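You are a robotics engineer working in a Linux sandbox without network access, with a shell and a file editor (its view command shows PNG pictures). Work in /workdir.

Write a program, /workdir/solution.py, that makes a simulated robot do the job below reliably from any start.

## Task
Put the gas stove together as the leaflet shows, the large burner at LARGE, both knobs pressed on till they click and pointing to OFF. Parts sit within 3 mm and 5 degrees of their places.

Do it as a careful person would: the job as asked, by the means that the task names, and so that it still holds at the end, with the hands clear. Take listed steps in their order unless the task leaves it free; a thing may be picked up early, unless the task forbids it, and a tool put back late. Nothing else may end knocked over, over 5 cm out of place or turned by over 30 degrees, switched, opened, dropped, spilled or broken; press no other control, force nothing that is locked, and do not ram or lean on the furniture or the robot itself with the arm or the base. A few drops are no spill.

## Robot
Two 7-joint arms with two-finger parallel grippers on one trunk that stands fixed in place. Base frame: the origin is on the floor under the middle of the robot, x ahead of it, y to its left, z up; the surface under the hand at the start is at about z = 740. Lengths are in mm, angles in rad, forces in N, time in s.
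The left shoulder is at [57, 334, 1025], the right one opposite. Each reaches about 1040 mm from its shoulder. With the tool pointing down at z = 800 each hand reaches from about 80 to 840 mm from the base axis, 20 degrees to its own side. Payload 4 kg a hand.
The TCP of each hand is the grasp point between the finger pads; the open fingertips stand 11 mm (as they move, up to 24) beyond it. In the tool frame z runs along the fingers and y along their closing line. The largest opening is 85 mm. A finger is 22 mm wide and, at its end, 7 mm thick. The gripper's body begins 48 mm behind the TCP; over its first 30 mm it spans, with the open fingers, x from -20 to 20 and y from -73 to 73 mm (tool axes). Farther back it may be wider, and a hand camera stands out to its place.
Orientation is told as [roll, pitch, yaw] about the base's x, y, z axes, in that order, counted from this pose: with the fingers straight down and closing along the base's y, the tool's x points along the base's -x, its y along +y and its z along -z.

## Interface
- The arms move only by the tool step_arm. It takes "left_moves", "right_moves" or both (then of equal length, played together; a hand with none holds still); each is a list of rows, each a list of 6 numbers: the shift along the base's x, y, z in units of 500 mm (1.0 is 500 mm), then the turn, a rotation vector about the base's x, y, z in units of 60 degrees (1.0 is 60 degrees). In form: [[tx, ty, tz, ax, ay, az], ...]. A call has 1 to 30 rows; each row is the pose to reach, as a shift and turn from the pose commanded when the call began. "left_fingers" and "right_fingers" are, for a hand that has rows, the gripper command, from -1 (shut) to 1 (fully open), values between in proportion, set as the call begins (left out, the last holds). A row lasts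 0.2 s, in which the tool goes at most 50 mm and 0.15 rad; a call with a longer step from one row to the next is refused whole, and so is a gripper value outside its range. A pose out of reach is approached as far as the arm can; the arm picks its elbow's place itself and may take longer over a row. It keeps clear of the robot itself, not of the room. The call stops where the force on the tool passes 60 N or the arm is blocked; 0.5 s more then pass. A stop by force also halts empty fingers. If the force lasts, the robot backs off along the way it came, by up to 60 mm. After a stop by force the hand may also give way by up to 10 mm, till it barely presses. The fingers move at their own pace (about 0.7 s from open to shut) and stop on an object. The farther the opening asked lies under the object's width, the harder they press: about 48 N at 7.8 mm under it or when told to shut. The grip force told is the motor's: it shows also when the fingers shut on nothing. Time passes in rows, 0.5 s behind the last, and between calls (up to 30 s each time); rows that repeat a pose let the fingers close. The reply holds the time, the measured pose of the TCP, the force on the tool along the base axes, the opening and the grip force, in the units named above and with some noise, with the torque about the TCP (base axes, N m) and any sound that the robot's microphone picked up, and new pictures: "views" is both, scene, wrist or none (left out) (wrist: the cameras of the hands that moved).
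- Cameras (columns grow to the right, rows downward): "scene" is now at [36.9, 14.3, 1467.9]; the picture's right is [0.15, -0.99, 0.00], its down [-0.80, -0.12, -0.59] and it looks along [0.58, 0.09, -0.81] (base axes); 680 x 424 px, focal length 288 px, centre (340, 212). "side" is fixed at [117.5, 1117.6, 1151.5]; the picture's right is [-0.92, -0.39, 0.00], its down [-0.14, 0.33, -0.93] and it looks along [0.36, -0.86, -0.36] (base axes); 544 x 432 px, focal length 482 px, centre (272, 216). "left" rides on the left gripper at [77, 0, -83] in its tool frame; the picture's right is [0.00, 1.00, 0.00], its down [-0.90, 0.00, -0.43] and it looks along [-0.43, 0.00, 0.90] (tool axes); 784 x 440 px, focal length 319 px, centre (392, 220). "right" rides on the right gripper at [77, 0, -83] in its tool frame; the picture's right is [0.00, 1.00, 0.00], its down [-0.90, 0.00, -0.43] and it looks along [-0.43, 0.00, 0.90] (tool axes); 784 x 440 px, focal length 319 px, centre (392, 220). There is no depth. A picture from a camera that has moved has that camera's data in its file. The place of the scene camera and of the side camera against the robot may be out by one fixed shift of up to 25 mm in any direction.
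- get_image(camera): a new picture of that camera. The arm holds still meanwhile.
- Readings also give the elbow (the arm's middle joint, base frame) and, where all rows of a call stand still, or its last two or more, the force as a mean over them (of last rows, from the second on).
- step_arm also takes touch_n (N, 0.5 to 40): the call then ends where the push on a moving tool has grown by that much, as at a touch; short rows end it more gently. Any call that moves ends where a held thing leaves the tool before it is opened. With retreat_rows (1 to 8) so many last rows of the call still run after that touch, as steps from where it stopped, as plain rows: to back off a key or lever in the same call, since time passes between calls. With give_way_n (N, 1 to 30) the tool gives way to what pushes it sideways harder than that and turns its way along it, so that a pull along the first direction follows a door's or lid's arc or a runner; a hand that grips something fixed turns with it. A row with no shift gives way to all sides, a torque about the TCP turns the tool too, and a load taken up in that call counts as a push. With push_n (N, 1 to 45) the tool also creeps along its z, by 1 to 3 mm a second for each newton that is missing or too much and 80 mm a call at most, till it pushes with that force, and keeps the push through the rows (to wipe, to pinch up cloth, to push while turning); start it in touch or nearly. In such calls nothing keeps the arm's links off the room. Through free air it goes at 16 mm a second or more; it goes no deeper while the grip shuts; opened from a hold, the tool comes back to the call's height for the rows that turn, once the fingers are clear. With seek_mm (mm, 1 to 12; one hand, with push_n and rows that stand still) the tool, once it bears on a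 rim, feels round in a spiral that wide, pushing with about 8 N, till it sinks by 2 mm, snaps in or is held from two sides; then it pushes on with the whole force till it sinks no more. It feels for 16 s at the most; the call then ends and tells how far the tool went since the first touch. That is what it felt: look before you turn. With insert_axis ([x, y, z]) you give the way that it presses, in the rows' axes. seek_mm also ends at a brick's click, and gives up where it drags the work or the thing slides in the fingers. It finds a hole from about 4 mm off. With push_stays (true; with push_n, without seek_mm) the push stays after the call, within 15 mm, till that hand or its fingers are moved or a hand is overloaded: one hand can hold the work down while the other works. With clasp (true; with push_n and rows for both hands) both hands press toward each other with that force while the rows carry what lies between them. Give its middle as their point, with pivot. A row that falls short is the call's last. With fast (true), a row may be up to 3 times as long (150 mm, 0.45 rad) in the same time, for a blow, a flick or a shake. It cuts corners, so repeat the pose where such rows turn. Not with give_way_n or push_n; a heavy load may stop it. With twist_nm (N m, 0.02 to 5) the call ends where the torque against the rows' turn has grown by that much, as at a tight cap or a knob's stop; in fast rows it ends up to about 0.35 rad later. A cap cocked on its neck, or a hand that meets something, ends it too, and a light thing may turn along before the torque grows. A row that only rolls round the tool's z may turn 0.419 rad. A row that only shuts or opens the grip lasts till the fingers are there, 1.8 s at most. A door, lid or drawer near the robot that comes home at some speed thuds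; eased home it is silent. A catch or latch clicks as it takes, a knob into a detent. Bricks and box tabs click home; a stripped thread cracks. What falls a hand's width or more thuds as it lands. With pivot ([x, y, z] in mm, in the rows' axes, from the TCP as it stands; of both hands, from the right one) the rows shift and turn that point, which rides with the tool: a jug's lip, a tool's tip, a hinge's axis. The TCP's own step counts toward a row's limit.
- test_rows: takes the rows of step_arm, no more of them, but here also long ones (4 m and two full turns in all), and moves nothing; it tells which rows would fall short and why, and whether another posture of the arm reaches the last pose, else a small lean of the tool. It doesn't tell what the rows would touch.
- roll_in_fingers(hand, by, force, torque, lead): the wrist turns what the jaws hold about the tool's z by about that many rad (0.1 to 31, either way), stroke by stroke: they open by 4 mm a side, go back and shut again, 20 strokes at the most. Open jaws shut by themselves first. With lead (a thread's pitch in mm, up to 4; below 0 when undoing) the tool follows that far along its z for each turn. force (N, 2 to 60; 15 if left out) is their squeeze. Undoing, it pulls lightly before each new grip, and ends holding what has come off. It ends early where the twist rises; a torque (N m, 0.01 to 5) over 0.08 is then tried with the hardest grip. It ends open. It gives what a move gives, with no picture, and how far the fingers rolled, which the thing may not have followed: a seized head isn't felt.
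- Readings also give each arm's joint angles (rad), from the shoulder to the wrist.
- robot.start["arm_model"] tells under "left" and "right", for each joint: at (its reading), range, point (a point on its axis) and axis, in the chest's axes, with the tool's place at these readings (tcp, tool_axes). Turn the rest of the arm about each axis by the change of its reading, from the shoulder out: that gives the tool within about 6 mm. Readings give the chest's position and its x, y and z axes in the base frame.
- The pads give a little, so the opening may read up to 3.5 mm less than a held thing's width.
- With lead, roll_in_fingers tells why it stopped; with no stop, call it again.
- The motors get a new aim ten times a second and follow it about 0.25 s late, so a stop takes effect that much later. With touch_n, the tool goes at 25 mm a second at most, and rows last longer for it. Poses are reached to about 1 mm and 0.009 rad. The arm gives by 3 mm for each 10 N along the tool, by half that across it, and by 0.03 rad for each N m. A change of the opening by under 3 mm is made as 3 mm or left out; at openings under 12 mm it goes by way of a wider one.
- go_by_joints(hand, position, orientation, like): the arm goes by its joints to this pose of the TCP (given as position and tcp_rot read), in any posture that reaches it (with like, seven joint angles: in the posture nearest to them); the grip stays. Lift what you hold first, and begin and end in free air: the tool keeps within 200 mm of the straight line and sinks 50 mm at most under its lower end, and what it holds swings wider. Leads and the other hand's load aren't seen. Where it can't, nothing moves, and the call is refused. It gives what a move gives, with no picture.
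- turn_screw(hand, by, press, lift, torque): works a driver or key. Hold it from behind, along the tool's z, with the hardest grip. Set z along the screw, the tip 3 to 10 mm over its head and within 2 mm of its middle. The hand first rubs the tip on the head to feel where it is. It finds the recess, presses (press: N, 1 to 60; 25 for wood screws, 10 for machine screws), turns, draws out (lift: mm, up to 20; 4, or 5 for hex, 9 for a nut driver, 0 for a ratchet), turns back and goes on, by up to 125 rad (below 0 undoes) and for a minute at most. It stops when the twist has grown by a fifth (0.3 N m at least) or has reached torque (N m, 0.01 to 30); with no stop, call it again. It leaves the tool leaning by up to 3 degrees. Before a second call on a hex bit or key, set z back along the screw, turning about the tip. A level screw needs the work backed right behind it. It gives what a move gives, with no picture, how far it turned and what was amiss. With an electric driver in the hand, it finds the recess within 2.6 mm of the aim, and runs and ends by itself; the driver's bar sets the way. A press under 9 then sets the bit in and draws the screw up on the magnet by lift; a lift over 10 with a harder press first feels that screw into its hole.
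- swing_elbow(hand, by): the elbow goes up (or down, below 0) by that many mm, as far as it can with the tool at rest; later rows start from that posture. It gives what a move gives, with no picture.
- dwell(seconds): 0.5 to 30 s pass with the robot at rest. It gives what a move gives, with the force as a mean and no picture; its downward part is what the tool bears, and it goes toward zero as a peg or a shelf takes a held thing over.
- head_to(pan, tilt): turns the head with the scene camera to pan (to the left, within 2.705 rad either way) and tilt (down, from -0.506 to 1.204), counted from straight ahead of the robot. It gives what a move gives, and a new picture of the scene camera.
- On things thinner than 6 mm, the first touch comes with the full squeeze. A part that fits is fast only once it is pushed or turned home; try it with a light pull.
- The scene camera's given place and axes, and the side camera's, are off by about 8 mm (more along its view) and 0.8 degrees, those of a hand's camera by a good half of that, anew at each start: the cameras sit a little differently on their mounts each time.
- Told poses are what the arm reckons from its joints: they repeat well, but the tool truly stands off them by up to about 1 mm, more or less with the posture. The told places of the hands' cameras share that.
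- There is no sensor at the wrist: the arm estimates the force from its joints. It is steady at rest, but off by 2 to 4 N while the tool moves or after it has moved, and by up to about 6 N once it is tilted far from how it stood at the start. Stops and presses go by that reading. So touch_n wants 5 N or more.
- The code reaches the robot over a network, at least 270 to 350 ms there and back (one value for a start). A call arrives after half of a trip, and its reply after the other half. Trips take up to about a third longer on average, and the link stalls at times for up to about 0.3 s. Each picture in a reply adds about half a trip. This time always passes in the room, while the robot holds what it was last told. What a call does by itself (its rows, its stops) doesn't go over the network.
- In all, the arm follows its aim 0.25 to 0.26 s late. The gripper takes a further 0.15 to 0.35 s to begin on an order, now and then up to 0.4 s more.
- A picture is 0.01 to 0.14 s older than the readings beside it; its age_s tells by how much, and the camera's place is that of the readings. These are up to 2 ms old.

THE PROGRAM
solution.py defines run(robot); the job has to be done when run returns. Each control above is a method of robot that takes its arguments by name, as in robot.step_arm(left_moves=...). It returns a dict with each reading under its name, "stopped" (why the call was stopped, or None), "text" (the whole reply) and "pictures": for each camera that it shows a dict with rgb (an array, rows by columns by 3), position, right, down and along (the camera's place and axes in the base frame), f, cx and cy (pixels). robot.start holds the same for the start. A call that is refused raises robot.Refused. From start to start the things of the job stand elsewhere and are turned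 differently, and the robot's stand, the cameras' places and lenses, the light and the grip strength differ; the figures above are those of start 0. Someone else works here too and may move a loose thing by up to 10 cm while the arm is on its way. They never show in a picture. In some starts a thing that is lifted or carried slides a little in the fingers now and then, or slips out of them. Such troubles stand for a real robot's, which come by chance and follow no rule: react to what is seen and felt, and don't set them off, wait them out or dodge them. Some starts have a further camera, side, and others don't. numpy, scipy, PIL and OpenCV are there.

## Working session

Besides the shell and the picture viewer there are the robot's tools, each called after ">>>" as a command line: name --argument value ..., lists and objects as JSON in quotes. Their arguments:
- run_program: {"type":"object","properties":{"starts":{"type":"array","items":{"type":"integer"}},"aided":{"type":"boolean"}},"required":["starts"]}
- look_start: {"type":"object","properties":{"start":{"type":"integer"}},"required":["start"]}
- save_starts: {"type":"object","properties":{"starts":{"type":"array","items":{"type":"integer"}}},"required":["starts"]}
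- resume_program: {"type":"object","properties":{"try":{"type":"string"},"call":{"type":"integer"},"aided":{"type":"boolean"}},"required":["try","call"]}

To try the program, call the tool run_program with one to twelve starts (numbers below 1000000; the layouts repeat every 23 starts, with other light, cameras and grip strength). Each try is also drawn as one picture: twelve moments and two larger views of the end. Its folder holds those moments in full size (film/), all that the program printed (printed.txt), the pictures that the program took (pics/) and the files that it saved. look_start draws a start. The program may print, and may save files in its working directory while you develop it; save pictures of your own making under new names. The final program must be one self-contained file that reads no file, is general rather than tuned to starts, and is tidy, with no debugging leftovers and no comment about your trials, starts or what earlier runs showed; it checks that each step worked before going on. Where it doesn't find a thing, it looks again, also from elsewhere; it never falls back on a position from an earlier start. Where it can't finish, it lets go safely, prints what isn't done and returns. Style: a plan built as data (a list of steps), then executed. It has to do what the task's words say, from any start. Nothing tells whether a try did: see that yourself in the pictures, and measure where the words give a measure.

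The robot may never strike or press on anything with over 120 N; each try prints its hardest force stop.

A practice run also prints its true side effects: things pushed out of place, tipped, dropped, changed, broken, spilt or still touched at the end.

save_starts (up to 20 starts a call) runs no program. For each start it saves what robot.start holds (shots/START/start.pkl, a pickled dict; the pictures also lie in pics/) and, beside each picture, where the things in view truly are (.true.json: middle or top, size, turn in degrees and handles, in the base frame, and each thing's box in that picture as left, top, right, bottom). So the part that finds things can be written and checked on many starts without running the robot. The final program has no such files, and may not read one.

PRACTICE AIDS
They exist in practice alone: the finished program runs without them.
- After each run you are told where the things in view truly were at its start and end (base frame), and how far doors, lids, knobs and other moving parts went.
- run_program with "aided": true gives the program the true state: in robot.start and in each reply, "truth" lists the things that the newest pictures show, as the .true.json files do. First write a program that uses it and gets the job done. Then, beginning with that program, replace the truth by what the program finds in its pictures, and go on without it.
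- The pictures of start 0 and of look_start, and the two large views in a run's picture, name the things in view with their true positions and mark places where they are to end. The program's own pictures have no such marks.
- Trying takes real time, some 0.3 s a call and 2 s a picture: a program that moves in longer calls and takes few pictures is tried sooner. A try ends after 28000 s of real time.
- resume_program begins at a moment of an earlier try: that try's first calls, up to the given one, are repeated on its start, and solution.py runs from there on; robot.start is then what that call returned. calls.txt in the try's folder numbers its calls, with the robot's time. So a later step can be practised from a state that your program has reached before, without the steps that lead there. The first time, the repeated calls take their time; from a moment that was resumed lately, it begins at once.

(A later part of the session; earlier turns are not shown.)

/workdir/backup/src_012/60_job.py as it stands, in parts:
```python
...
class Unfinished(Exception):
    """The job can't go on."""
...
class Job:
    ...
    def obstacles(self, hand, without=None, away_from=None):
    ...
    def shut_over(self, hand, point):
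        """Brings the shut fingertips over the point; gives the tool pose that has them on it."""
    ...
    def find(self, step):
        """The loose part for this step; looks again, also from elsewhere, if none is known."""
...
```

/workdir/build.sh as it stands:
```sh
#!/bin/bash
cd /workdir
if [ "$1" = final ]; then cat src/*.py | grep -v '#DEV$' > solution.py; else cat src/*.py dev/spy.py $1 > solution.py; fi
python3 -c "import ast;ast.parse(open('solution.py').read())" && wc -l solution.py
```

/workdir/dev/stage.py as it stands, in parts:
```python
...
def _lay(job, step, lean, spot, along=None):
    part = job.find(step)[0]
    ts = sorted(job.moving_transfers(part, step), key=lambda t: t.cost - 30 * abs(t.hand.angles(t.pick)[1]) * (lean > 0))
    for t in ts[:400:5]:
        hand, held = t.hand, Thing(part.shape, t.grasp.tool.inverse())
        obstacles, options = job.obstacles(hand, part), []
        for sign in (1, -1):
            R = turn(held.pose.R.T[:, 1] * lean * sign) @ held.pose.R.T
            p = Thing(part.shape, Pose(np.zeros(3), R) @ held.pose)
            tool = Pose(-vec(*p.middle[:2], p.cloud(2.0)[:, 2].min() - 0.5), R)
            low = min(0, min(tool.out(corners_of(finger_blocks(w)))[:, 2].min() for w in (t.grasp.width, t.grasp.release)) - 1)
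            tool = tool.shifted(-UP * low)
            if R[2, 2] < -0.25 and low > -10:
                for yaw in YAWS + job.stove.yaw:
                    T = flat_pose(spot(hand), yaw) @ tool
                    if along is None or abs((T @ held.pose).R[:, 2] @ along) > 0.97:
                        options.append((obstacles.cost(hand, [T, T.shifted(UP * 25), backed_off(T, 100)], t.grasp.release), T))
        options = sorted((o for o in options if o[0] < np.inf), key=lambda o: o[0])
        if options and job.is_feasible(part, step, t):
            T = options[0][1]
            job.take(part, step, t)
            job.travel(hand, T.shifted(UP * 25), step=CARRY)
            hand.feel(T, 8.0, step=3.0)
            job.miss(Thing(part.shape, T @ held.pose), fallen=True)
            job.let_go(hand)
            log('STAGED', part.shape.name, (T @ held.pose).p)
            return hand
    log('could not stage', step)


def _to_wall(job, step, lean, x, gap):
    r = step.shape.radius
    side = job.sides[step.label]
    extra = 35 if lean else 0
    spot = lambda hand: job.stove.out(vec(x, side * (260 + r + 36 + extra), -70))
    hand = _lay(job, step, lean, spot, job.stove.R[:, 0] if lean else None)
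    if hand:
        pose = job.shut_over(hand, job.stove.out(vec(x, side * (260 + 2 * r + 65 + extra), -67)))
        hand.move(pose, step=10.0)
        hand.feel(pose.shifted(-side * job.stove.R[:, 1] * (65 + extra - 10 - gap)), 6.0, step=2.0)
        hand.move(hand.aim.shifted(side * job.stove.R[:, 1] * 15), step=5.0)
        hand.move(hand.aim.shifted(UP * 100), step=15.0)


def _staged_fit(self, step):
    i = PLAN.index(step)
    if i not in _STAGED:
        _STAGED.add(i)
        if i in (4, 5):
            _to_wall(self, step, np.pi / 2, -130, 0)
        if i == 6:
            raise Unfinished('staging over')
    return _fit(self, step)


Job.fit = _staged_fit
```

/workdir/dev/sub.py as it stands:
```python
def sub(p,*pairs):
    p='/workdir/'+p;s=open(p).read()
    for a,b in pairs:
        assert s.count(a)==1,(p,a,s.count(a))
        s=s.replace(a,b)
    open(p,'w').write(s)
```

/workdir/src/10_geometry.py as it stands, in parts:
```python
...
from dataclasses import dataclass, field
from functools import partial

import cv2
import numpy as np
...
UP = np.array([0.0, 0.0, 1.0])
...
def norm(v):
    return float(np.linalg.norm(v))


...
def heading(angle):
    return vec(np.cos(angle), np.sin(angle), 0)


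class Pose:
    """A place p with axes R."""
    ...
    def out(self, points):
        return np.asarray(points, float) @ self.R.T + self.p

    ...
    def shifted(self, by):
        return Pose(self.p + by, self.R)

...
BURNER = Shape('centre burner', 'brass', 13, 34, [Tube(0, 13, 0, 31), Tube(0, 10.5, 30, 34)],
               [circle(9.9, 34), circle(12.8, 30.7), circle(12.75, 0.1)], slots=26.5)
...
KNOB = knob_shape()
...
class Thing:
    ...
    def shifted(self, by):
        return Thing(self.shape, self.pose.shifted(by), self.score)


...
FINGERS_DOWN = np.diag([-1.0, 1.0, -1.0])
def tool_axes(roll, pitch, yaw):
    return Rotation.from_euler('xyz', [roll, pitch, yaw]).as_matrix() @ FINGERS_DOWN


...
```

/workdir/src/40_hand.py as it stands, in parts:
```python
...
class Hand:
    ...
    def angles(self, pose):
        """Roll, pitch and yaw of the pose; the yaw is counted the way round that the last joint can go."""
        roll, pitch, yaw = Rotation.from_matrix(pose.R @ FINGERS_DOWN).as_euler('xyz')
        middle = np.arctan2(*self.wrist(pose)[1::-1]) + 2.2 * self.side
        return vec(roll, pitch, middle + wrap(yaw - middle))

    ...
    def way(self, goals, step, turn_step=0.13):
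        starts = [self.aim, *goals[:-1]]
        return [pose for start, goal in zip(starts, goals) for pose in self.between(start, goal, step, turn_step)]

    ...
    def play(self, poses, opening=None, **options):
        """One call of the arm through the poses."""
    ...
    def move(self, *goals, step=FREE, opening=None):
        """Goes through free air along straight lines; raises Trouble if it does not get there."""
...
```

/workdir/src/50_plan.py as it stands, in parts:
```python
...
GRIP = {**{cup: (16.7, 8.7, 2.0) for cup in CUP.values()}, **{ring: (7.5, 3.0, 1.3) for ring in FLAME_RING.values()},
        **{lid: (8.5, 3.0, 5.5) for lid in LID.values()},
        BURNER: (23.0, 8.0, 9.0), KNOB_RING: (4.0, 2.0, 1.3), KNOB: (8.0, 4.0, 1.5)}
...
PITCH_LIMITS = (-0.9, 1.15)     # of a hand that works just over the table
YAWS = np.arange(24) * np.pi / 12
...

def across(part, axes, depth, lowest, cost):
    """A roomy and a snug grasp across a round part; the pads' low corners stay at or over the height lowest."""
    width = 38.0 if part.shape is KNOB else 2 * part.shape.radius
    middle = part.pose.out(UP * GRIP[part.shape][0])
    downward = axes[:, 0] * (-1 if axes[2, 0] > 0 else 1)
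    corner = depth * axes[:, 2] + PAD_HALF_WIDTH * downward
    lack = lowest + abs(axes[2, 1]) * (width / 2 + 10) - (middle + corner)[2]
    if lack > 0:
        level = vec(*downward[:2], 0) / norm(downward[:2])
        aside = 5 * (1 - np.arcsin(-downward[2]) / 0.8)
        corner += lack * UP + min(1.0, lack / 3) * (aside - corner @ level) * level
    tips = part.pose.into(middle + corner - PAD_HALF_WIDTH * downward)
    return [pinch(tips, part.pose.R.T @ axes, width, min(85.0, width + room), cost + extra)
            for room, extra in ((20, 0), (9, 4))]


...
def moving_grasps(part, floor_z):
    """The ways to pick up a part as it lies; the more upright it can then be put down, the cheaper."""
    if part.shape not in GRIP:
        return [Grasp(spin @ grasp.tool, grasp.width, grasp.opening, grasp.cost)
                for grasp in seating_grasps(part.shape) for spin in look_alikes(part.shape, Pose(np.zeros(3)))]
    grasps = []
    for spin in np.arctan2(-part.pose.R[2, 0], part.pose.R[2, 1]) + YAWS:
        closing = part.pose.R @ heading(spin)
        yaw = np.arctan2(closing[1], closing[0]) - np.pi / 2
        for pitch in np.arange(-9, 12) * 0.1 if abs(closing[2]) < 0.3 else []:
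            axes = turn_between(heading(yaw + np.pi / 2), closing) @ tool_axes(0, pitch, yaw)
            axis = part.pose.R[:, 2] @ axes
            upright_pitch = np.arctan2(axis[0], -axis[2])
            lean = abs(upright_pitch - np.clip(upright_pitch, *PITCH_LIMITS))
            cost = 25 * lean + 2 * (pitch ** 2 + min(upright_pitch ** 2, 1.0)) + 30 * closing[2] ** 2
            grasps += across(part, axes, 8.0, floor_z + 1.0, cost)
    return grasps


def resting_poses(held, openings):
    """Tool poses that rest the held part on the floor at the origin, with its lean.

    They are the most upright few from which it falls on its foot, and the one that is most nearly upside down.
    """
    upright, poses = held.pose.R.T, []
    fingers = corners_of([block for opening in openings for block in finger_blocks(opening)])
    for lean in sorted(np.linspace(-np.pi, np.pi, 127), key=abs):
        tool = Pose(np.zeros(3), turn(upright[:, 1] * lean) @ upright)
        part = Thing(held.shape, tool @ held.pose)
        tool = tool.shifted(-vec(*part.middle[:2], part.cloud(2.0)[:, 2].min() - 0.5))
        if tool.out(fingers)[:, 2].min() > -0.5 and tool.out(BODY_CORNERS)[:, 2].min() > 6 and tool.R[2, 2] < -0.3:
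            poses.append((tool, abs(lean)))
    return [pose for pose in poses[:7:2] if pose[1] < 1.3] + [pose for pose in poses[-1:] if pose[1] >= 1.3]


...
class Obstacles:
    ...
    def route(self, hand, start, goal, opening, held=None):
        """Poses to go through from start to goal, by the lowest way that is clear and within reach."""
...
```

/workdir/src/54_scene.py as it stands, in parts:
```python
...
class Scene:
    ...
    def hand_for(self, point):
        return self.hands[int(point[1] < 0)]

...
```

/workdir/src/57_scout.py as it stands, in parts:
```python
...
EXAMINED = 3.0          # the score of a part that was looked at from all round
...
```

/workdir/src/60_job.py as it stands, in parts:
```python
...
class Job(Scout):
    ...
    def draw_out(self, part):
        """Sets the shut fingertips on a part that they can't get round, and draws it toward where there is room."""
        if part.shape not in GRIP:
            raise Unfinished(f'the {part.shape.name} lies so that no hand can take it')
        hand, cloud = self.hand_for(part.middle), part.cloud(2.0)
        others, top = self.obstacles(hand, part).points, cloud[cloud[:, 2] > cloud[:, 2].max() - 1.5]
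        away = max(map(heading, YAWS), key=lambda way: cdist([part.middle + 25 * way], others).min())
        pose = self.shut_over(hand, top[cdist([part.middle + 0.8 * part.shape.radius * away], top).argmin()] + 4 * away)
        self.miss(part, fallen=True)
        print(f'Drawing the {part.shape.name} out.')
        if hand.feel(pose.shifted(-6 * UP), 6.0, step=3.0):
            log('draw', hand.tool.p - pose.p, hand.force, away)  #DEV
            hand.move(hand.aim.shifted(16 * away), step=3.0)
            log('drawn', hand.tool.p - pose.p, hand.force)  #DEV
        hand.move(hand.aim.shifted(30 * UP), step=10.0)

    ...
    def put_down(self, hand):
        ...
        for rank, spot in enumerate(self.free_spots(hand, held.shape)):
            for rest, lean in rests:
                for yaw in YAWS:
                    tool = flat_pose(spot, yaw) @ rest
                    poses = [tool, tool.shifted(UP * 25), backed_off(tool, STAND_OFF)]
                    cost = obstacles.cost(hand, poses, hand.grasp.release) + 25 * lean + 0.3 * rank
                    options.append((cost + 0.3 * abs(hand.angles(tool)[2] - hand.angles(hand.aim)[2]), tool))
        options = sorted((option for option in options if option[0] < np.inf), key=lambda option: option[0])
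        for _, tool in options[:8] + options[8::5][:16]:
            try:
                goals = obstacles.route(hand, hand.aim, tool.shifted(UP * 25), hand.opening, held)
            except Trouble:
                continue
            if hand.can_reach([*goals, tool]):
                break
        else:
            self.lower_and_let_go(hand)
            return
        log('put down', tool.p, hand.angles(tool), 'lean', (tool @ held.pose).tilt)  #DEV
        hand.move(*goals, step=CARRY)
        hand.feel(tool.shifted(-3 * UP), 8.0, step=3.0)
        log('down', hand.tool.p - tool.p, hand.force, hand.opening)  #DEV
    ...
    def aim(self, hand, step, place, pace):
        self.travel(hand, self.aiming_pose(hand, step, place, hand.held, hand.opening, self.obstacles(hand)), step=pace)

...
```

```bash
cd /workdir && for s in 3 7; do echo == $s; grep -n -E "STAGED|could not|draw|examine|TROUBLE|put down" runs/021_start$s/log.txt | cut -c1-150 | head -22; done; grep -n -B6 "fell short" runs/021_start3/log.txt | cut -c1-220
```

```text
== 3
104:[121 290s] TROUBLE the right hand fell short: out of reach
106:[123 292s] put down [ 424.34 -448.29  774.44] [-0.    0.8  -1.05] lean 0.00
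115:[136 326s] TROUBLE the centre burner slipped out of the fingers
122:[150 363s] examine centre burner [ 440.48 -425.31  740.24] [ 440.89 -424.61  756.99] tilt 0.18 0.96
138:[177 428s] STAGED centre burner [ 384.48 -391.55  753.76]
146:[196 482s] examine centre burner [ 409.35 -333.65  740.24] [ 410.06 -327.86  752.95] tilt 90.35 0.84
149:[199 495s] draw [0.38 0.53 0.57] [-0.1  0.3  2.9] [-0. -1.  0.]
150:[200 498s] drawn [  0.28 -16.27   0.77] [0.7 0.2 0.7]
157:[216 542s] examine centre burner [ 410.06 -331.86  740.24] [ 410.23 -328.36  752.67] tilt 90.20 0.82
160:[219 556s] draw [-0.26  0.67  1.13] [0.5 0.  1.1] [-0. -1.  0.]
161:[220 558s] drawn [  0.44 -15.63   0.93] [0.3 0.5 1.1]
168:[236 603s] examine centre burner [ 410.23 -328.36  740.24] [ 409.93 -327.99  752.86] tilt 90.28 0.84
171:[239 617s] draw [-0.29  0.2   1.37] [-0.3 -0.2  2.5] [-0. -1.  0.]
172:[240 620s] drawn [  0.81 -15.8    1.27] [0.5 0.6 0.2]
179:[256 664s] examine centre burner [ 409.93 -327.99  740.24] [ 409.79 -328.02  752.87] tilt 90.46 0.84
182:[259 679s] draw [0.33 0.19 0.68] [1.  0.6 2.2] [-0. -1.  0.]
183:[260 681s] drawn [ -0.27 -16.51   0.68] [ 1.2 -0.3  0.8]
190:[276 726s] examine centre burner [ 409.79 -332.02  740.24] [ 409.35 -330.42  752.94] tilt 90.14 0.81
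193:[279 739s] draw [ 0.18 -0.13  0.7 ] [ 0.5 -0.5  1.5] [-0. -1.  0.]
194:[280 742s] drawn [  0.08 -15.73   0.6 ] [ 0.2  1.1 -0.1]
201:[296 786s] examine centre burner [ 409.35 -330.42  740.24] [ 409.36 -330.2   752.94] tilt 90.34 0.85
204:[299 800s] draw [-0.44  0.16  0.71] [0.7 0.3 3.9] [-0. -1.  0.]
== 7
58:[56 128s] TROUBLE the drip tray is not where it was seen
103:[116 259s] could not stage the centre burner at LARGE
121:[144 328s] STAGED centre burner [ 314.45 -294.56  753.72]
129:[165 392s] examine centre burner [ 331.38 -224.96  739.54] [ 330.44 -220.36  752.05] tilt 90.12 0.83
132:[168 406s] draw [-0.51  0.21  1.38] [ 0.4 -0.4  3.9] [-0. -1.  0.]
133:[169 408s] drawn [ -0.11 -15.69   1.58] [ 0.6 -0.1  1.1]
140:[184 451s] examine centre burner [ 330.44 -224.36  739.54] [ 330.49 -221.19  752.07] tilt 89.76 0.86
143:[187 464s] draw [0.12 0.03 1.48] [ 1.1 -0.1  0.5] [-0. -1.  0.]
144:[188 466s] drawn [ -0.08 -15.77   1.68] [-0.1  0.   0.2]
151:[203 509s] examine centre burner [ 330.49 -225.19  739.54] [ 330.48 -221.4   751.97] tilt 89.64 0.83
154:[206 522s] draw [-0.65  0.06  1.76] [ 0.7 -0.8  1.9] [-0. -1.  0.]
155:[207 524s] drawn [ -0.75 -15.84   1.36] [-0.1  0.3  0.3]
162:[223 570s] examine centre burner [ 330.48 -229.4   739.54] [ 330.67 -224.68  752.12] tilt 89.65 0.86
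165:[226 585s] draw [0.37 0.05 1.39] [ 0.4 -0.2  1.5] [-0. -1.  0.]
166:[227 587s] drawn [  0.17 -16.65   1.29] [ 1.8 -0.3  1. ]
173:[243 632s] examine centre burner [ 330.67 -228.68  739.54] [ 330.48 -224.76  752.  ] tilt 89.71 0.81
176:[246 647s] draw [0.32 0.53 0.92] [-0.9 -1.  11.9] [-0. -1.  0.]
177:[247 649s] drawn [  0.22 -15.47   0.52] [ 0.4 -0.2  0.6]
184:[263 694s] examine centre burner [ 330.48 -228.76  739.54] [ 330.46 -225.03  752.02] tilt 89.61 0.81
187:[266 708s] draw [0.44 0.09 0.8 ] [1.6 0.3 2.1] [-0. -1.  0.]
188:[267 711s] drawn [  0.54 -16.21   0.6 ] [ 1.4 -1.7  1.3]
195:[283 755s] examine centre burner [ 330.46 -229.03  739.54] [ 330.41 -225.04  751.99] tilt 89.59 0.81
98-[113 264s] transfer right centre burner cost 22.4 [716.8  180.31 773.8 ] [ 0.    0.8  -1.57] -> None
99-[113 264s] travel right [([717., 137., 900.]), ([717., 137., 816.])] [ 0.    0.8  -1.57]
100-[115 272s] before grasp [-1.2   1.65  0.03] -0.00 0.96
101-[118 280s] grip -0.40 [-0.5  -0.26 -0.13] [ 0.2 -0.1 -0.6]
102-[119 281s] travel right [([716., 182., 874.]), ([499., 182., 874.]), ([380., 294., 874.]), ([380., 294., 791.])] [-0.   -0.77  0.  ]
103-[121 290s]    > step_arm right hand out of reach, approached as far as the arm can: row 18 (row 18: the arm would meet the other arm; short by 9.0 mm and 0.0 rad)
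104:[121 290s] TROUBLE the right hand fell short: out of reach
```

```bash
cd /workdir && python3 - <<'E'
import sys; sys.path.insert(0,'dev')
from sub import sub
sub('src/60_job.py',
("""        pose = self.shut_over(hand, top[cdist([part.middle + 0.8 * part.shape.radius * away], top).argmin()] + 4 * away)
""","""        room = np.minimum(cdist(top[:, :2], others[others[:, 2] > top[0, 2], :2]).min(1), 18)
        pose = self.shut_over(hand, top[(room - 0.1 * np.linalg.norm(top - top.mean(0), axis=1)).argmax()])
"""),
("hand.move(hand.aim.shifted(16 * away), step=3.0)","hand.play(hand.way([hand.aim.shifted(16 * away)], 2.0), push_n=6.0)"))
sub('src/50_plan.py',
('''def across(part, axes, depth, lowest, cost):
    """A roomy and a snug grasp across a round part; the pads' low corners stay at or over the height lowest."""
    width = 38.0 if part.shape is KNOB else 2 * part.shape.radius
    middle = part.pose.out(UP * GRIP[part.shape][0])
''','''def across(part, axes, depth, lowest, cost):
    """A roomy and a snug grasp across a round part; the pads' low corners stay at or over the height lowest."""
    width, middle = 38.0 if part.shape is KNOB else 2 * part.shape.radius, part.pose.out(UP * GRIP[part.shape][0])
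    if abs(axes[:, 1] @ part.pose.R[:, 2]) > 0.9:
        width, middle = part.shape.height, part.middle
'''),
('''    grasps = []
    for spin in np.arctan2(-part.pose.R[2, 0], part.pose.R[2, 1]) + YAWS:
        closing = part.pose.R @ heading(spin)
''','''    grasps, closings = [], [heading(spin) for spin in np.arctan2(-part.pose.R[2, 0], part.pose.R[2, 1]) + YAWS]
    for closing in (closings + [UP, -UP] * (part.shape is BURNER)) @ part.pose.R.T:
'''),
('''            lean = abs(upright_pitch - np.clip(upright_pitch, *PITCH_LIMITS))
''','''            lean = abs(upright_pitch - np.clip(upright_pitch, *PITCH_LIMITS))
'''),
("upright_pitch = np.arctan2(axis[0], -axis[2])\n","upright_pitch = np.arctan2(axis[0], -axis[2]) if abs(axis[1]) < 0.9 else np.pi\n"),
('''    They are the most upright few from which it falls on its foot, and the one that is most nearly upside down.
    """
    upright, poses = held.pose.R.T, []
''','''    They are the most upright few from which it falls on its foot, and the one that is most nearly upside down.
    A part that is held by its ends is laid on its side.
    """
    upright, poses = held.pose.R.T if abs(held.pose.R[1, 2]) < 0.9 else FINGERS_DOWN, []
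'''))
sub('dev/stage.py',
("""        if i == 6:
            raise Unfinished('staging over')
""","""        if i in (8, 9):
            _to_wall(self, step, 0.0, -130, -12)
            _NO[0] = 1
        if i == 10:
            raise Unfinished('staging over')
"""),
("Job.fit = _staged_fit","""Job.fit = _staged_fit
_NO, _choose = [0], Job.choose


def _no_choice(self, step, parts):
    if _NO[0] and parts[0].score == EXAMINED:
        _NO[0] = 0
        return None
    return _choose(self, step, parts)


Job.choose = _no_choice"""),
("    side = job.sides[step.label]\n","    side = job.hand_for(job.find(step)[0].middle).side\n"),
("    for t in ts[:400:5]:\n","    for t in [t for t in ts if t.hand is job.hand_for(part.middle)][:400:5]:\n"))
E
./build.sh dev/stage.py; sed -n 104,142p src/50_plan.py
```

```text
2513 solution.py

def moving_grasps(part, floor_z):
    """The ways to pick up a part as it lies; the more upright it can then be put down, the cheaper."""
    if part.shape not in GRIP:
        return [Grasp(spin @ grasp.tool, grasp.width, grasp.opening, grasp.cost)
                for grasp in seating_grasps(part.shape) for spin in look_alikes(part.shape, Pose(np.zeros(3)))]
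    grasps, closings = [], [heading(spin) for spin in np.arctan2(-part.pose.R[2, 0], part.pose.R[2, 1]) + YAWS]
    for closing in (closings + [UP, -UP] * (part.shape is BURNER)) @ part.pose.R.T:
        yaw = np.arctan2(closing[1], closing[0]) - np.pi / 2
        for pitch in np.arange(-9, 12) * 0.1 if abs(closing[2]) < 0.3 else []:
            axes = turn_between(heading(yaw + np.pi / 2), closing) @ tool_axes(0, pitch, yaw)
            axis = part.pose.R[:, 2] @ axes
            upright_pitch = np.arctan2(axis[0], -axis[2]) if abs(axis[1]) < 0.9 else np.pi
            lean = abs(upright_pitch - np.clip(upright_pitch, *PITCH_LIMITS))
            cost = 25 * lean + 2 * (pitch ** 2 + min(upright_pitch ** 2, 1.0)) + 30 * closing[2] ** 2
            grasps += across(part, axes, 8.0, floor_z + 1.0, cost)
    return grasps


def resting_poses(held, openings):
    """Tool poses that rest the held part on the floor at the origin, with its lean.

    They are the most upright few from which it falls on its foot, and the one that is most nearly upside down.
    A part that is held by its ends is laid on its side.
    """
    upright, poses = held.pose.R.T if abs(held.pose.R[1, 2]) < 0.9 else FINGERS_DOWN, []
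    fingers = corners_of([block for opening in openings for block in finger_blocks(opening)])
    for lean in sorted(np.linspace(-np.pi, np.pi, 127), key=abs):
        tool = Pose(np.zeros(3), turn(upright[:, 1] * lean) @ upright)
        part = Thing(held.shape, tool @ held.pose)
        tool = tool.shifted(-vec(*part.middle[:2], part.cloud(2.0)[:, 2].min() - 0.5))
        if tool.out(fingers)[:, 2].min() > -0.5 and tool.out(BODY_CORNERS)[:, 2].min() > 6 and tool.R[2, 2] < -0.3:
            poses.append((tool, abs(lean)))
    return [pose for pose in poses[:7:2] if pose[1] < 1.3] + [pose for pose in poses[-1:] if pose[1] >= 1.3]


def backed_off(tool, distance):
    return tool.shifted(-distance * tool.R[:, 2])
```

>>> run_program --starts '[3,7]'

```text
start 3: the program ran to its end; ended at 983 s after 422 calls; force stops 0; side effects: none; picture: runs/022_start3/film.png
truly, at the start (base frame, mm): gas stove middle [513.0, -50.0, 785.0], turned -90.0 degrees; drip tray middle [419.0, 325.0, 747.0], turned 94.0 degrees; large burner cup middle [397.0, 554.0, 757.0], turned 5.0 degrees; large flame ring middle [480.0, -658.0, 747.0], turned 126.0 degrees; centre burner middle [717.0, 192.0, 757.0], turned -65.0 degrees; pan support middle [604.0, 312.0, 773.0], turned -91.0 degrees; large burner lid middle [698.0, 589.0, 745.0], turned -94.0 degrees; knob ring middle [697.0, 496.0, 744.0], turned 160.0 degrees; drip tray middle [413.0, -407.0, 747.0], turned -175.0 degrees; small burner cup middle [353.0, -644.0, 757.0], turned -5.0 degrees; small flame ring middle [510.0, 475.0, 747.0], turned 121.0 degrees; centre burner middle [877.0, -425.0, 757.0], turned -143.0 degrees; pan support middle [595.0, -428.0, 773.0], turned -90.0 degrees;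 small burner lid middle [461.0, -556.0, 745.0], turned -180.0 degrees; knob ring middle [781.0, -421.0, 744.0], turned -52.0 degrees; stove knob middle [842.0, 202.0, 754.0], turned -94.0 degrees
truly, at the end (base frame, mm): gas stove middle [513.0, -50.0, 785.0], turned -90.0 degrees; drip tray middle [531.0, 86.0, 817.0], turned 97.0 degrees; large burner cup middle [530.0, 86.0, 830.0], turned 4.0 degrees; large flame ring middle [531.0, 86.0, 839.0], turned 127.0 degrees; centre burner middle [530.0, 86.0, 849.0], turned -65.0 degrees; pan support middle [604.0, 312.0, 773.0], turned -91.0 degrees; large burner lid middle [531.0, 86.0, 846.0], turned -60.0 degrees; knob ring middle [697.0, 496.0, 744.0], turned 160.0 degrees; drip tray middle [530.0, -185.0, 817.0], turned -171.0 degrees; small burner cup middle [531.0, -185.0, 830.0], turned -5.0 degrees; small flame ring middle [531.0, -184.0, 839.0], turned 121.0 degrees; centre burner middle [531.0, -185.0, 849.0], turned 84.0 degrees; pan support middle [595.0, -428.0, 773.0], turned -90.0 degrees; small burner lid middle [531.0, -185.0, 846.0], turned 180.0 degrees; knob ring middle [781.0, -421.0, 744.0], turned -52.0 degrees; stove knob middle [842.0, 202.0, 754.0], turned -94.0 degrees
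At the large burner lid at LARGE: the large burner lid slipped out of the fingers.
Drawing the small burner lid out.
Stopped: staging over.
Not done: the pan support at LARGE, the pan support at SMALL, the knob ring at LARGE, the knob ring at SMALL, the knob at LARGE, the knob at SMALL.

start 7: the program ran to its end; ended at 960 s after 384 calls; force stops 0; side effects: none; picture: runs/022_start7/film.png
truly, at the start (base frame, mm): gas stove middle [449.0, 49.0, 785.0], turned -91.0 degrees; drip tray middle [346.0, 446.0, 747.0], turned -90.0 degrees; large burner cup middle [292.0, 597.0, 757.0], turned -155.0 degrees; large flame ring middle [705.0, -530.0, 747.0], turned 17.0 degrees; centre burner middle [658.0, 416.0, 757.0], turned 169.0 degrees; pan support middle [526.0, 459.0, 773.0], turned -90.0 degrees; large burner lid middle [441.0, 661.0, 745.0], turned 47.0 degrees; knob ring middle [562.0, 615.0, 744.0], turned 101.0 degrees; drip tray middle [314.0, -321.0, 747.0], turned 172.0 degrees; small burner cup middle [363.0, -526.0, 757.0], turned -149.0 degrees; small flame ring middle [737.0, 456.0, 747.0], turned 175.0 degrees; centre burner middle [807.0, -188.0, 757.0], turned 176.0 degrees; pan support middle [516.0, -372.0, 773.0], turned -80.0 degrees; small burner lid middle [522.0, -573.0, 745.0], turned -37.0 degrees; knob ring middle [812.0, -271.0, 744.0], turned 68.0 degrees; stove knob middle [708.0, 546.0, 754.0], turned -171.0 degrees
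truly, at the end (base frame, mm): gas stove middle [449.0, 49.0, 785.0], turned -91.0 degrees; drip tray middle [469.0, 184.0, 817.0], turned -88.0 degrees; large burner cup middle [468.0, 183.0, 830.0], turned -157.0 degrees; large flame ring middle [469.0, 183.0, 839.0], turned 15.0 degrees; centre burner middle [468.0, 183.0, 849.0], turned 168.0 degrees; pan support middle [357.0, 559.0, 773.0], turned 15.0 degrees; large burner lid middle [468.0, 183.0, 846.0], turned 38.0 degrees; knob ring middle [562.0, 615.0, 744.0], turned 101.0 degrees; drip tray middle [464.0, -86.0, 817.0], turned 175.0 degrees; small burner cup middle [465.0, -86.0, 830.0], turned -150.0 degrees; small flame ring middle [466.0, -87.0, 839.0], turned 174.0 degrees; centre burner middle [466.0, -86.0, 849.0], turned -77.0 degrees; pan support middle [516.0, -372.0, 773.0], turned -80.0 degrees; small burner lid middle [466.0, -87.0, 846.0], turned -46.0 degrees; knob ring middle [812.0, -271.0, 744.0], turned 68.0 degrees; stove knob middle [708.0, 546.0, 754.0], turned -171.0 degrees
At the large burner lid at LARGE: the large burner lid slipped out of the fingers.
At the large burner lid at LARGE: the large burner lid lies under a pan support.
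Moving the pan support to get at the large burner lid.
Drawing the small burner lid out.
Stopped: staging over.
Not done: the pan support at LARGE, the pan support at SMALL, the knob ring at LARGE, the knob ring at SMALL, the knob at LARGE, the knob at SMALL.
```

```bash
cd /workdir && for s in 3 7; do echo == $s; grep -n -E "STAGED|could not|draw|examine|TROUBLE|put down|transfer.*centre" runs/022_start$s/log.txt | cut -c1-150 | head -30; done
```

```text
== 3
98:[112 265s] could not stage the centre burner at LARGE
100:[115 275s] transfer left centre burner cost 0.4 [716.61 191.59 778.72] [-0.    0.    2.62] -> [0.   0.   2.62]
111:[130 307s] transfer right centre burner cost 5.2 [ 868.38 -433.47  770.44] [ 0.    1.1  -2.28] -> None
116:[141 339s] STAGED centre burner [ 384.59 -390.51  753.69]
124:[160 392s] examine centre burner [ 417.32 -333.52  740.24] [ 415.36 -330.65  752.91] tilt 90.46 0.87
125:[161 392s] transfer right centre burner cost 60.9 [ 411.13 -343.72  761.79] [-0.02  1.1  -1.9 ] -> None
131:[170 416s] put down [ 419.46 -437.04  769.91] [ 0.    0.   -1.83] lean 1.57
139:[185 460s] examine centre burner [ 419.05 -442.67  740.24] [ 419.29 -440.66  752.61] tilt 90.97 0.88
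140:[186 460s] transfer right centre burner cost 7.5 [ 431.28 -439.63  772.23] [-0.31  0.58 -0.43] -> None
177:[234 539s] examine centre burner [ 418.91 -437.72  740.24] [ 419.48 -438.29  752.78] tilt 90.52 0.88
178:[235 539s] transfer right centre burner cost 7.3 [ 431.48 -437.32  772.23] [-0.31  0.58 -0.43] -> None
198:[260 564s] put down [ 435.22 -437.23  777.24] [ 0.   -0.63 -3.05] lean 0.35
207:[276 620s] examine centre burner [ 431.05 -438.67  740.24] [ 433.44 -436.15  756.94] tilt 0.08 0.98
208:[277 620s] transfer right centre burner cost 0.5 [ 433.44 -436.15  779.12] [ 0.    0.   -3.07] -> [ 0.    0.   -3.13]
245:[331 745s] TROUBLE the large burner lid slipped out of the fingers
252:[343 776s] examine large burner lid [470.85 476.56 739.84] [468.75 481.12 744.73] tilt 0.02 0.89
270:[369 837s] STAGED small burner lid [ 401.19 -374.52  740.33]
277:[387 888s] examine small burner lid [ 397.19 -338.52  740.24] [ 393.81 -326.16  744.92] tilt 0.97 0.82
280:[390 901s] draw [-0.62  0.37  0.2 ] [ 0.1 -0.6  2.2] [-0. -1.  0.]
281:[391 903s] drawn [  0.78 -14.33   0.3 ] [0.3 1.9 5.8]
288:[406 944s] examine small burner lid [ 397.81 -342.16  740.24] [ 394.59 -340.94  744.94] tilt 0.91 0.78
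== 7
98:[113 254s] could not stage the centre burner at LARGE
100:[115 263s] transfer left centre burner cost 0.3 [658.05 415.83 778.82] [-0.    0.    1.05] -> [0.   0.   1.03]
111:[130 295s] transfer right centre burner cost 4.9 [ 803.18 -201.87  769.94] [ 0.    1.1  -1.91] -> None
116:[141 323s] STAGED centre burner [ 314.44 -295.85  753.93]
124:[161 385s] examine centre burner [ 327.2  -229.03  739.74] [ 327.66 -221.58  752.33] tilt 89.93 0.86
125:[162 385s] transfer right centre burner cost 60.4 [ 327.42 -235.31  761.1 ] [ 0.    1.1  -1.59] -> None
131:[172 409s] put down [ 686.65 -219.54  769.27] [ 0.    0.   -1.57] lean 1.57
139:[189 455s] examine centre burner [ 690.64 -221.14  739.74] [ 688.   -220.55  751.82] tilt 89.52 0.91
141:[191 455s] transfer right centre burner cost 10.2 [ 691.65 -224.87  771.41] [-0.27 -0.19 -3.09] -> None
146:[200 479s] put down [ 380.04 -298.7   768.82] [ 0.    1.11 -1.92] lean 0.25
154:[216 528s] examine centre burner [ 382.64 -297.14  739.74] [ 383.68 -291.81  756.68] tilt 0.18 0.97
157:[219 528s] transfer right centre burner cost 1.3 [ 385.19 -293.32  778.47] [ 0.   -0.14 -3.93] -> [ 0.   -0.14 -2.9 ]
194:[272 658s] TROUBLE the large burner lid slipped out of the fingers
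201:[285 691s] examine large burner lid [345.53 408.29 739.94] [361.72 401.8  744.84] tilt 0.13 0.72
206:[288 698s] TROUBLE the large burner lid lies under a pan support
228:[298 730s] put down [333.44 517.98 811.8 ] [0.01 0.27 1.05] lean 0.00
247:[328 800s] STAGED small burner lid [ 331.51 -274.04  740.48]
254:[347 854s] examine small burner lid [ 335.51 -238.04  739.74] [ 335.76 -227.4   744.66] tilt 1.24 0.82
257:[350 866s] draw [-0.42  0.11  0.4 ] [ 1.1 -1.4  1.1] [-0. -1.  0.]
258:[351 869s] drawn [  0.38 -14.59   0.3 ] [0.7 0.3 4.9]
265:[366 910s] examine small burner lid [ 339.76 -243.4   739.74] [ 336.16 -240.72  744.53] tilt 0.85 0.80
```

```bash
cd /workdir && sed -n 140,200p runs/022_start3/log.txt | cut -c1-200 | awk 'NR<14 || NR>27'
```

```text
[186 460s] transfer right centre burner cost 7.5 [ 431.28 -439.63  772.23] [-0.31  0.58 -0.43] -> None
[186 460s] travel right [([ 467., -436.,  820.])] [-0.31  0.58 -0.43]
[190 475s] before grasp [-0.05 -0.26 -0.05] -1.10 0.82
[193 482s] grip -0.70 [-0.19  0.37  0.17] [0.  0.6 1.7]
[195 484s] held level [-0.7  -1.46  0.63] 0.75 free [-1.47 -0.97  1.21] [-0.17 -3.59  0.06] 0.83
[196 484s]    > test_rows right hand would fall short: row 5, 6, 7 (row 5: joint 6, 7 at its end (1 is at the shoulder); short by 1.0 mm and 1.501 rad; another posture of the arm reaches the last pose
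[197 484s]    > test_rows right hand would fall short: row 5, 6, 7 (row 5: joint 6, 7 at its end (1 is at the shoulder); short by 1.0 mm and 1.257 rad; another posture of the arm reaches the last pose
[198 484s]    > test_rows right hand would fall short: row 4, 5, 6, 7 (row 4: joint 6, 7 at its end (1 is at the shoulder); short by 2.0 mm and 1.78 rad; another posture of the arm reaches the last po
[199 484s]    > test_rows right hand would fall short: row 5, 6, 7 (row 5: joint 6, 7 at its end (1 is at the shoulder); short by 1.0 mm and 1.152 rad; another posture of the arm reaches the last pose
[200 484s]    > test_rows right hand would fall short: row 6, 7, 8, 9 (row 6: joint 6, 7 at its end (1 is at the shoulder); short by 5.0 mm and 1.379 rad; another posture of the arm reaches the last p
[201 484s]    > test_rows right hand would fall short: row 5, 6 (row 5: joint 6, 7 at its end (1 is at the shoulder); short by 2.0 mm and 1.606 rad; another posture of the arm reaches the last pose)
[202 484s]    > test_rows right hand would fall short: row 4, 5, 6, 7 (row 4: joint 6, 7 at its end (1 is at the shoulder); short by 4.0 mm and 1.92 rad; another posture of the arm reaches the last po
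[203 484s]    > test_rows right hand would fall short: row 5, 6 (row 5: joint 6, 7 at its end (1 is at the shoulder); short by 2.0 mm and 1.344 rad; another posture of the arm reaches the last pose)
[218 484s]    > test_rows right hand would fall short: row 5, 6, 7, 8, 9 (row 5: joint 6, 7 at its end (1 is at the shoulder); short by 9.0 mm and 2.025 rad; another posture of the arm reaches the las
[219 484s]    > test_rows right hand would fall short: row 4, 5, 6 (row 4: joint 6, 7 at its end (1 is at the shoulder); short by 3.0 mm and 1.833 rad; another posture of the arm reaches the last pose
[219 484s] lower and let go
[220 502s]    > step_arm stopped in row 7 (right hand): touch
[222 506s] ===== the centre burner at SMALL
[222 506s] travel right [([ 466., -469.,  958.])] [ 0.    0.05 -3.67]
[225 515s] travel right [([ 419., -387.,  958.])] [ 0.    0.05 -1.57]
[227 521s] travel right [([ 436., -438.,  831.])] [ 0.   -0.2  -3.14]
[229 526s] travel right [([ 419., -421.,  831.])] [ 0.   -0.2  -1.57]
[231 531s] travel right [([ 419., -455.,  831.])] [ 0.   -0.2  -4.71]
[234 539s] examine centre burner [ 418.91 -437.72  740.24] [ 419.48 -438.29  752.78] tilt 90.52 0.88
[235 539s] transfer right centre burner cost 7.3 [ 431.48 -437.32  772.23] [-0.31  0.58 -0.43] -> None
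[235 539s] travel right [([ 468., -434.,  820.])] [-0.31  0.58 -0.43]
[239 555s] before grasp [-0.28 -0.31  0.02] 0.15 0.82
[242 562s] grip -0.40 [-0.21  0.55  0.27] [ 0.1  0.2 -0.2]
[244 564s] held level [-1.13 -1.23  0.71] 0.80 free [-0.57 -1.29  0.28] [-0.02  1.75  0.01] 0.80
[245 564s]    > test_rows right hand would fall short: row 5, 6, 7 (row 5: joint 6, 7 at its end (1 is at the shoulder); short by 2.0 mm and 1.431 rad; another posture of the arm reaches the last pose
[246 564s]    > test_rows right hand would fall short: row 4, 5, 6, 7 (row 4: joint 6, 7 at its end (1 is at the shoulder); short by 2.0 mm and 1.92 rad; another posture of the arm reaches the last po
[247 564s]    > test_rows right hand would fall short: row 4, 5, 6, 7 (row 4: joint 6, 7 at its end (1 is at the shoulder); short by 2.0 mm and 1.85 rad; another posture of the arm reaches the last po
[248 564s]    > test_rows right hand would fall short: row 4, 5, 6, 7 (row 4: joint 6, 7 at its end (1 is at the shoulder); short by 2.0 mm and 1.728 rad; another posture of the arm reaches the last p
[249 564s]    > test_rows right hand would fall short: row 5, 6, 7, 8, 9 (row 5: joint 6, 7 at its end (1 is at the shoulder); short by 5.0 mm and 2.077 rad; another posture of the arm reaches the las
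[250 564s]    > test_rows right hand would fall short: row 5, 6 (row 5: joint 6, 7 at its end (1 is at the shoulder); short by 3.0 mm and 1.536 rad; another posture of the arm reaches the last pose)
[251 564s]    > test_rows right hand would fall short: row 6, 7, 8 (row 6: joint 6, 7 at its end (1 is at the shoulder); short by 6.0 mm and 1.92 rad; another posture of the arm reaches the last pose)
[252 564s]    > test_rows right hand would fall short: row 4, 5, 6 (row 4: joint 6, 7 at its end (1 is at the shoulder); short by 2.0 mm and 1.99 rad; another posture of the arm reaches the last pose)
[253 564s]    > test_rows right hand would fall short: row 4, 5, 6, 7 (row 4: joint 6, 7 at its end (1 is at the shoulder); short by 5.0 mm and 1.85 rad; another posture of the arm reaches the last po
[254 564s]    > test_rows right hand would fall short: row 4, 5, 6, 7 (row 4: joint 6, 7 at its end (1 is at the shoulder); short by 2.0 mm and 1.641 rad; another posture of the arm reaches the last p
[255 564s]    > test_rows right hand would fall short: row 4, 5, 6, 7 (row 4: joint 6, 7 at its end (1 is at the shoulder); short by 2.0 mm and 1.536 rad; another posture of the arm reaches the last p
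[256 564s]    > test_rows right hand would fall short: row 6, 7, 8, 9 (row 6: joint 6, 7 at its end (1 is at the shoulder); short by 4.0 mm and 1.431 rad; another posture of the arm reaches the last p
[257 564s]    > test_rows right hand would fall short: row 6, 7, 8 (row 6: joint 6, 7 at its end (1 is at the shoulder); short by 3.0 mm and 1.798 rad; another posture of the arm reaches the last pose
[258 564s]    > test_rows right hand would fall short: row 5, 6 (row 5: joint 6, 7 at its end (1 is at the shoulder); short by 2.0 mm and 1.78 rad; another posture of the arm reaches the last pose)
[259 564s]    > test_rows right hand would fall short: row 4, 5, 6 (row 4: joint 6, 7 at its end (1 is at the shoulder); short by 3.0 mm and 1.501 rad; another posture of the arm reaches the last pose
[260 564s] put down [ 435.22 -437.23  777.24] [ 0.   -0.63 -3.05] lean 0.35
[263 586s]    > step_arm stopped in row 10 (right hand): touch
[263 586s] down [ 0.18 -0.17 -0.14] [0.4 1.  2. ] 25.60
```

```bash
cd /workdir && python3 - <<'E'
import sys; sys.path.insert(0,'dev')
from sub import sub
sub('src/60_job.py',
("""        for _, tool in options[:8] + options[8::5][:16]:
            try:
                goals = obstacles.route(hand, hand.aim, tool.shifted(UP * 25), hand.opening, held)
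            except Trouble:
                continue
""","""        straight = Pose(hand.aim.p + UP * 40, tool_axes(0, 0, hand.angles(hand.aim)[2]))
        for (_, tool), via in product(options[:8] + options[8::5][:16], (hand.aim, straight)):
            try:
                goals = [] if via is hand.aim else obstacles.route(hand, hand.aim, via, hand.opening, held)
                goals += obstacles.route(hand, via, tool.shifted(UP * 25), hand.opening, held)
            except Trouble:
                continue
"""))
sub('src/10_geometry.py',("from functools import partial\n","from functools import partial\nfrom itertools import product\n"))
E
./build.sh; rm -rf backup/src_022; cp -r src backup/src_022; df -h /workdir | tail -1
```

```text
2440 solution.py
/dev/vda        252G  1.9G   80G   3% /
```

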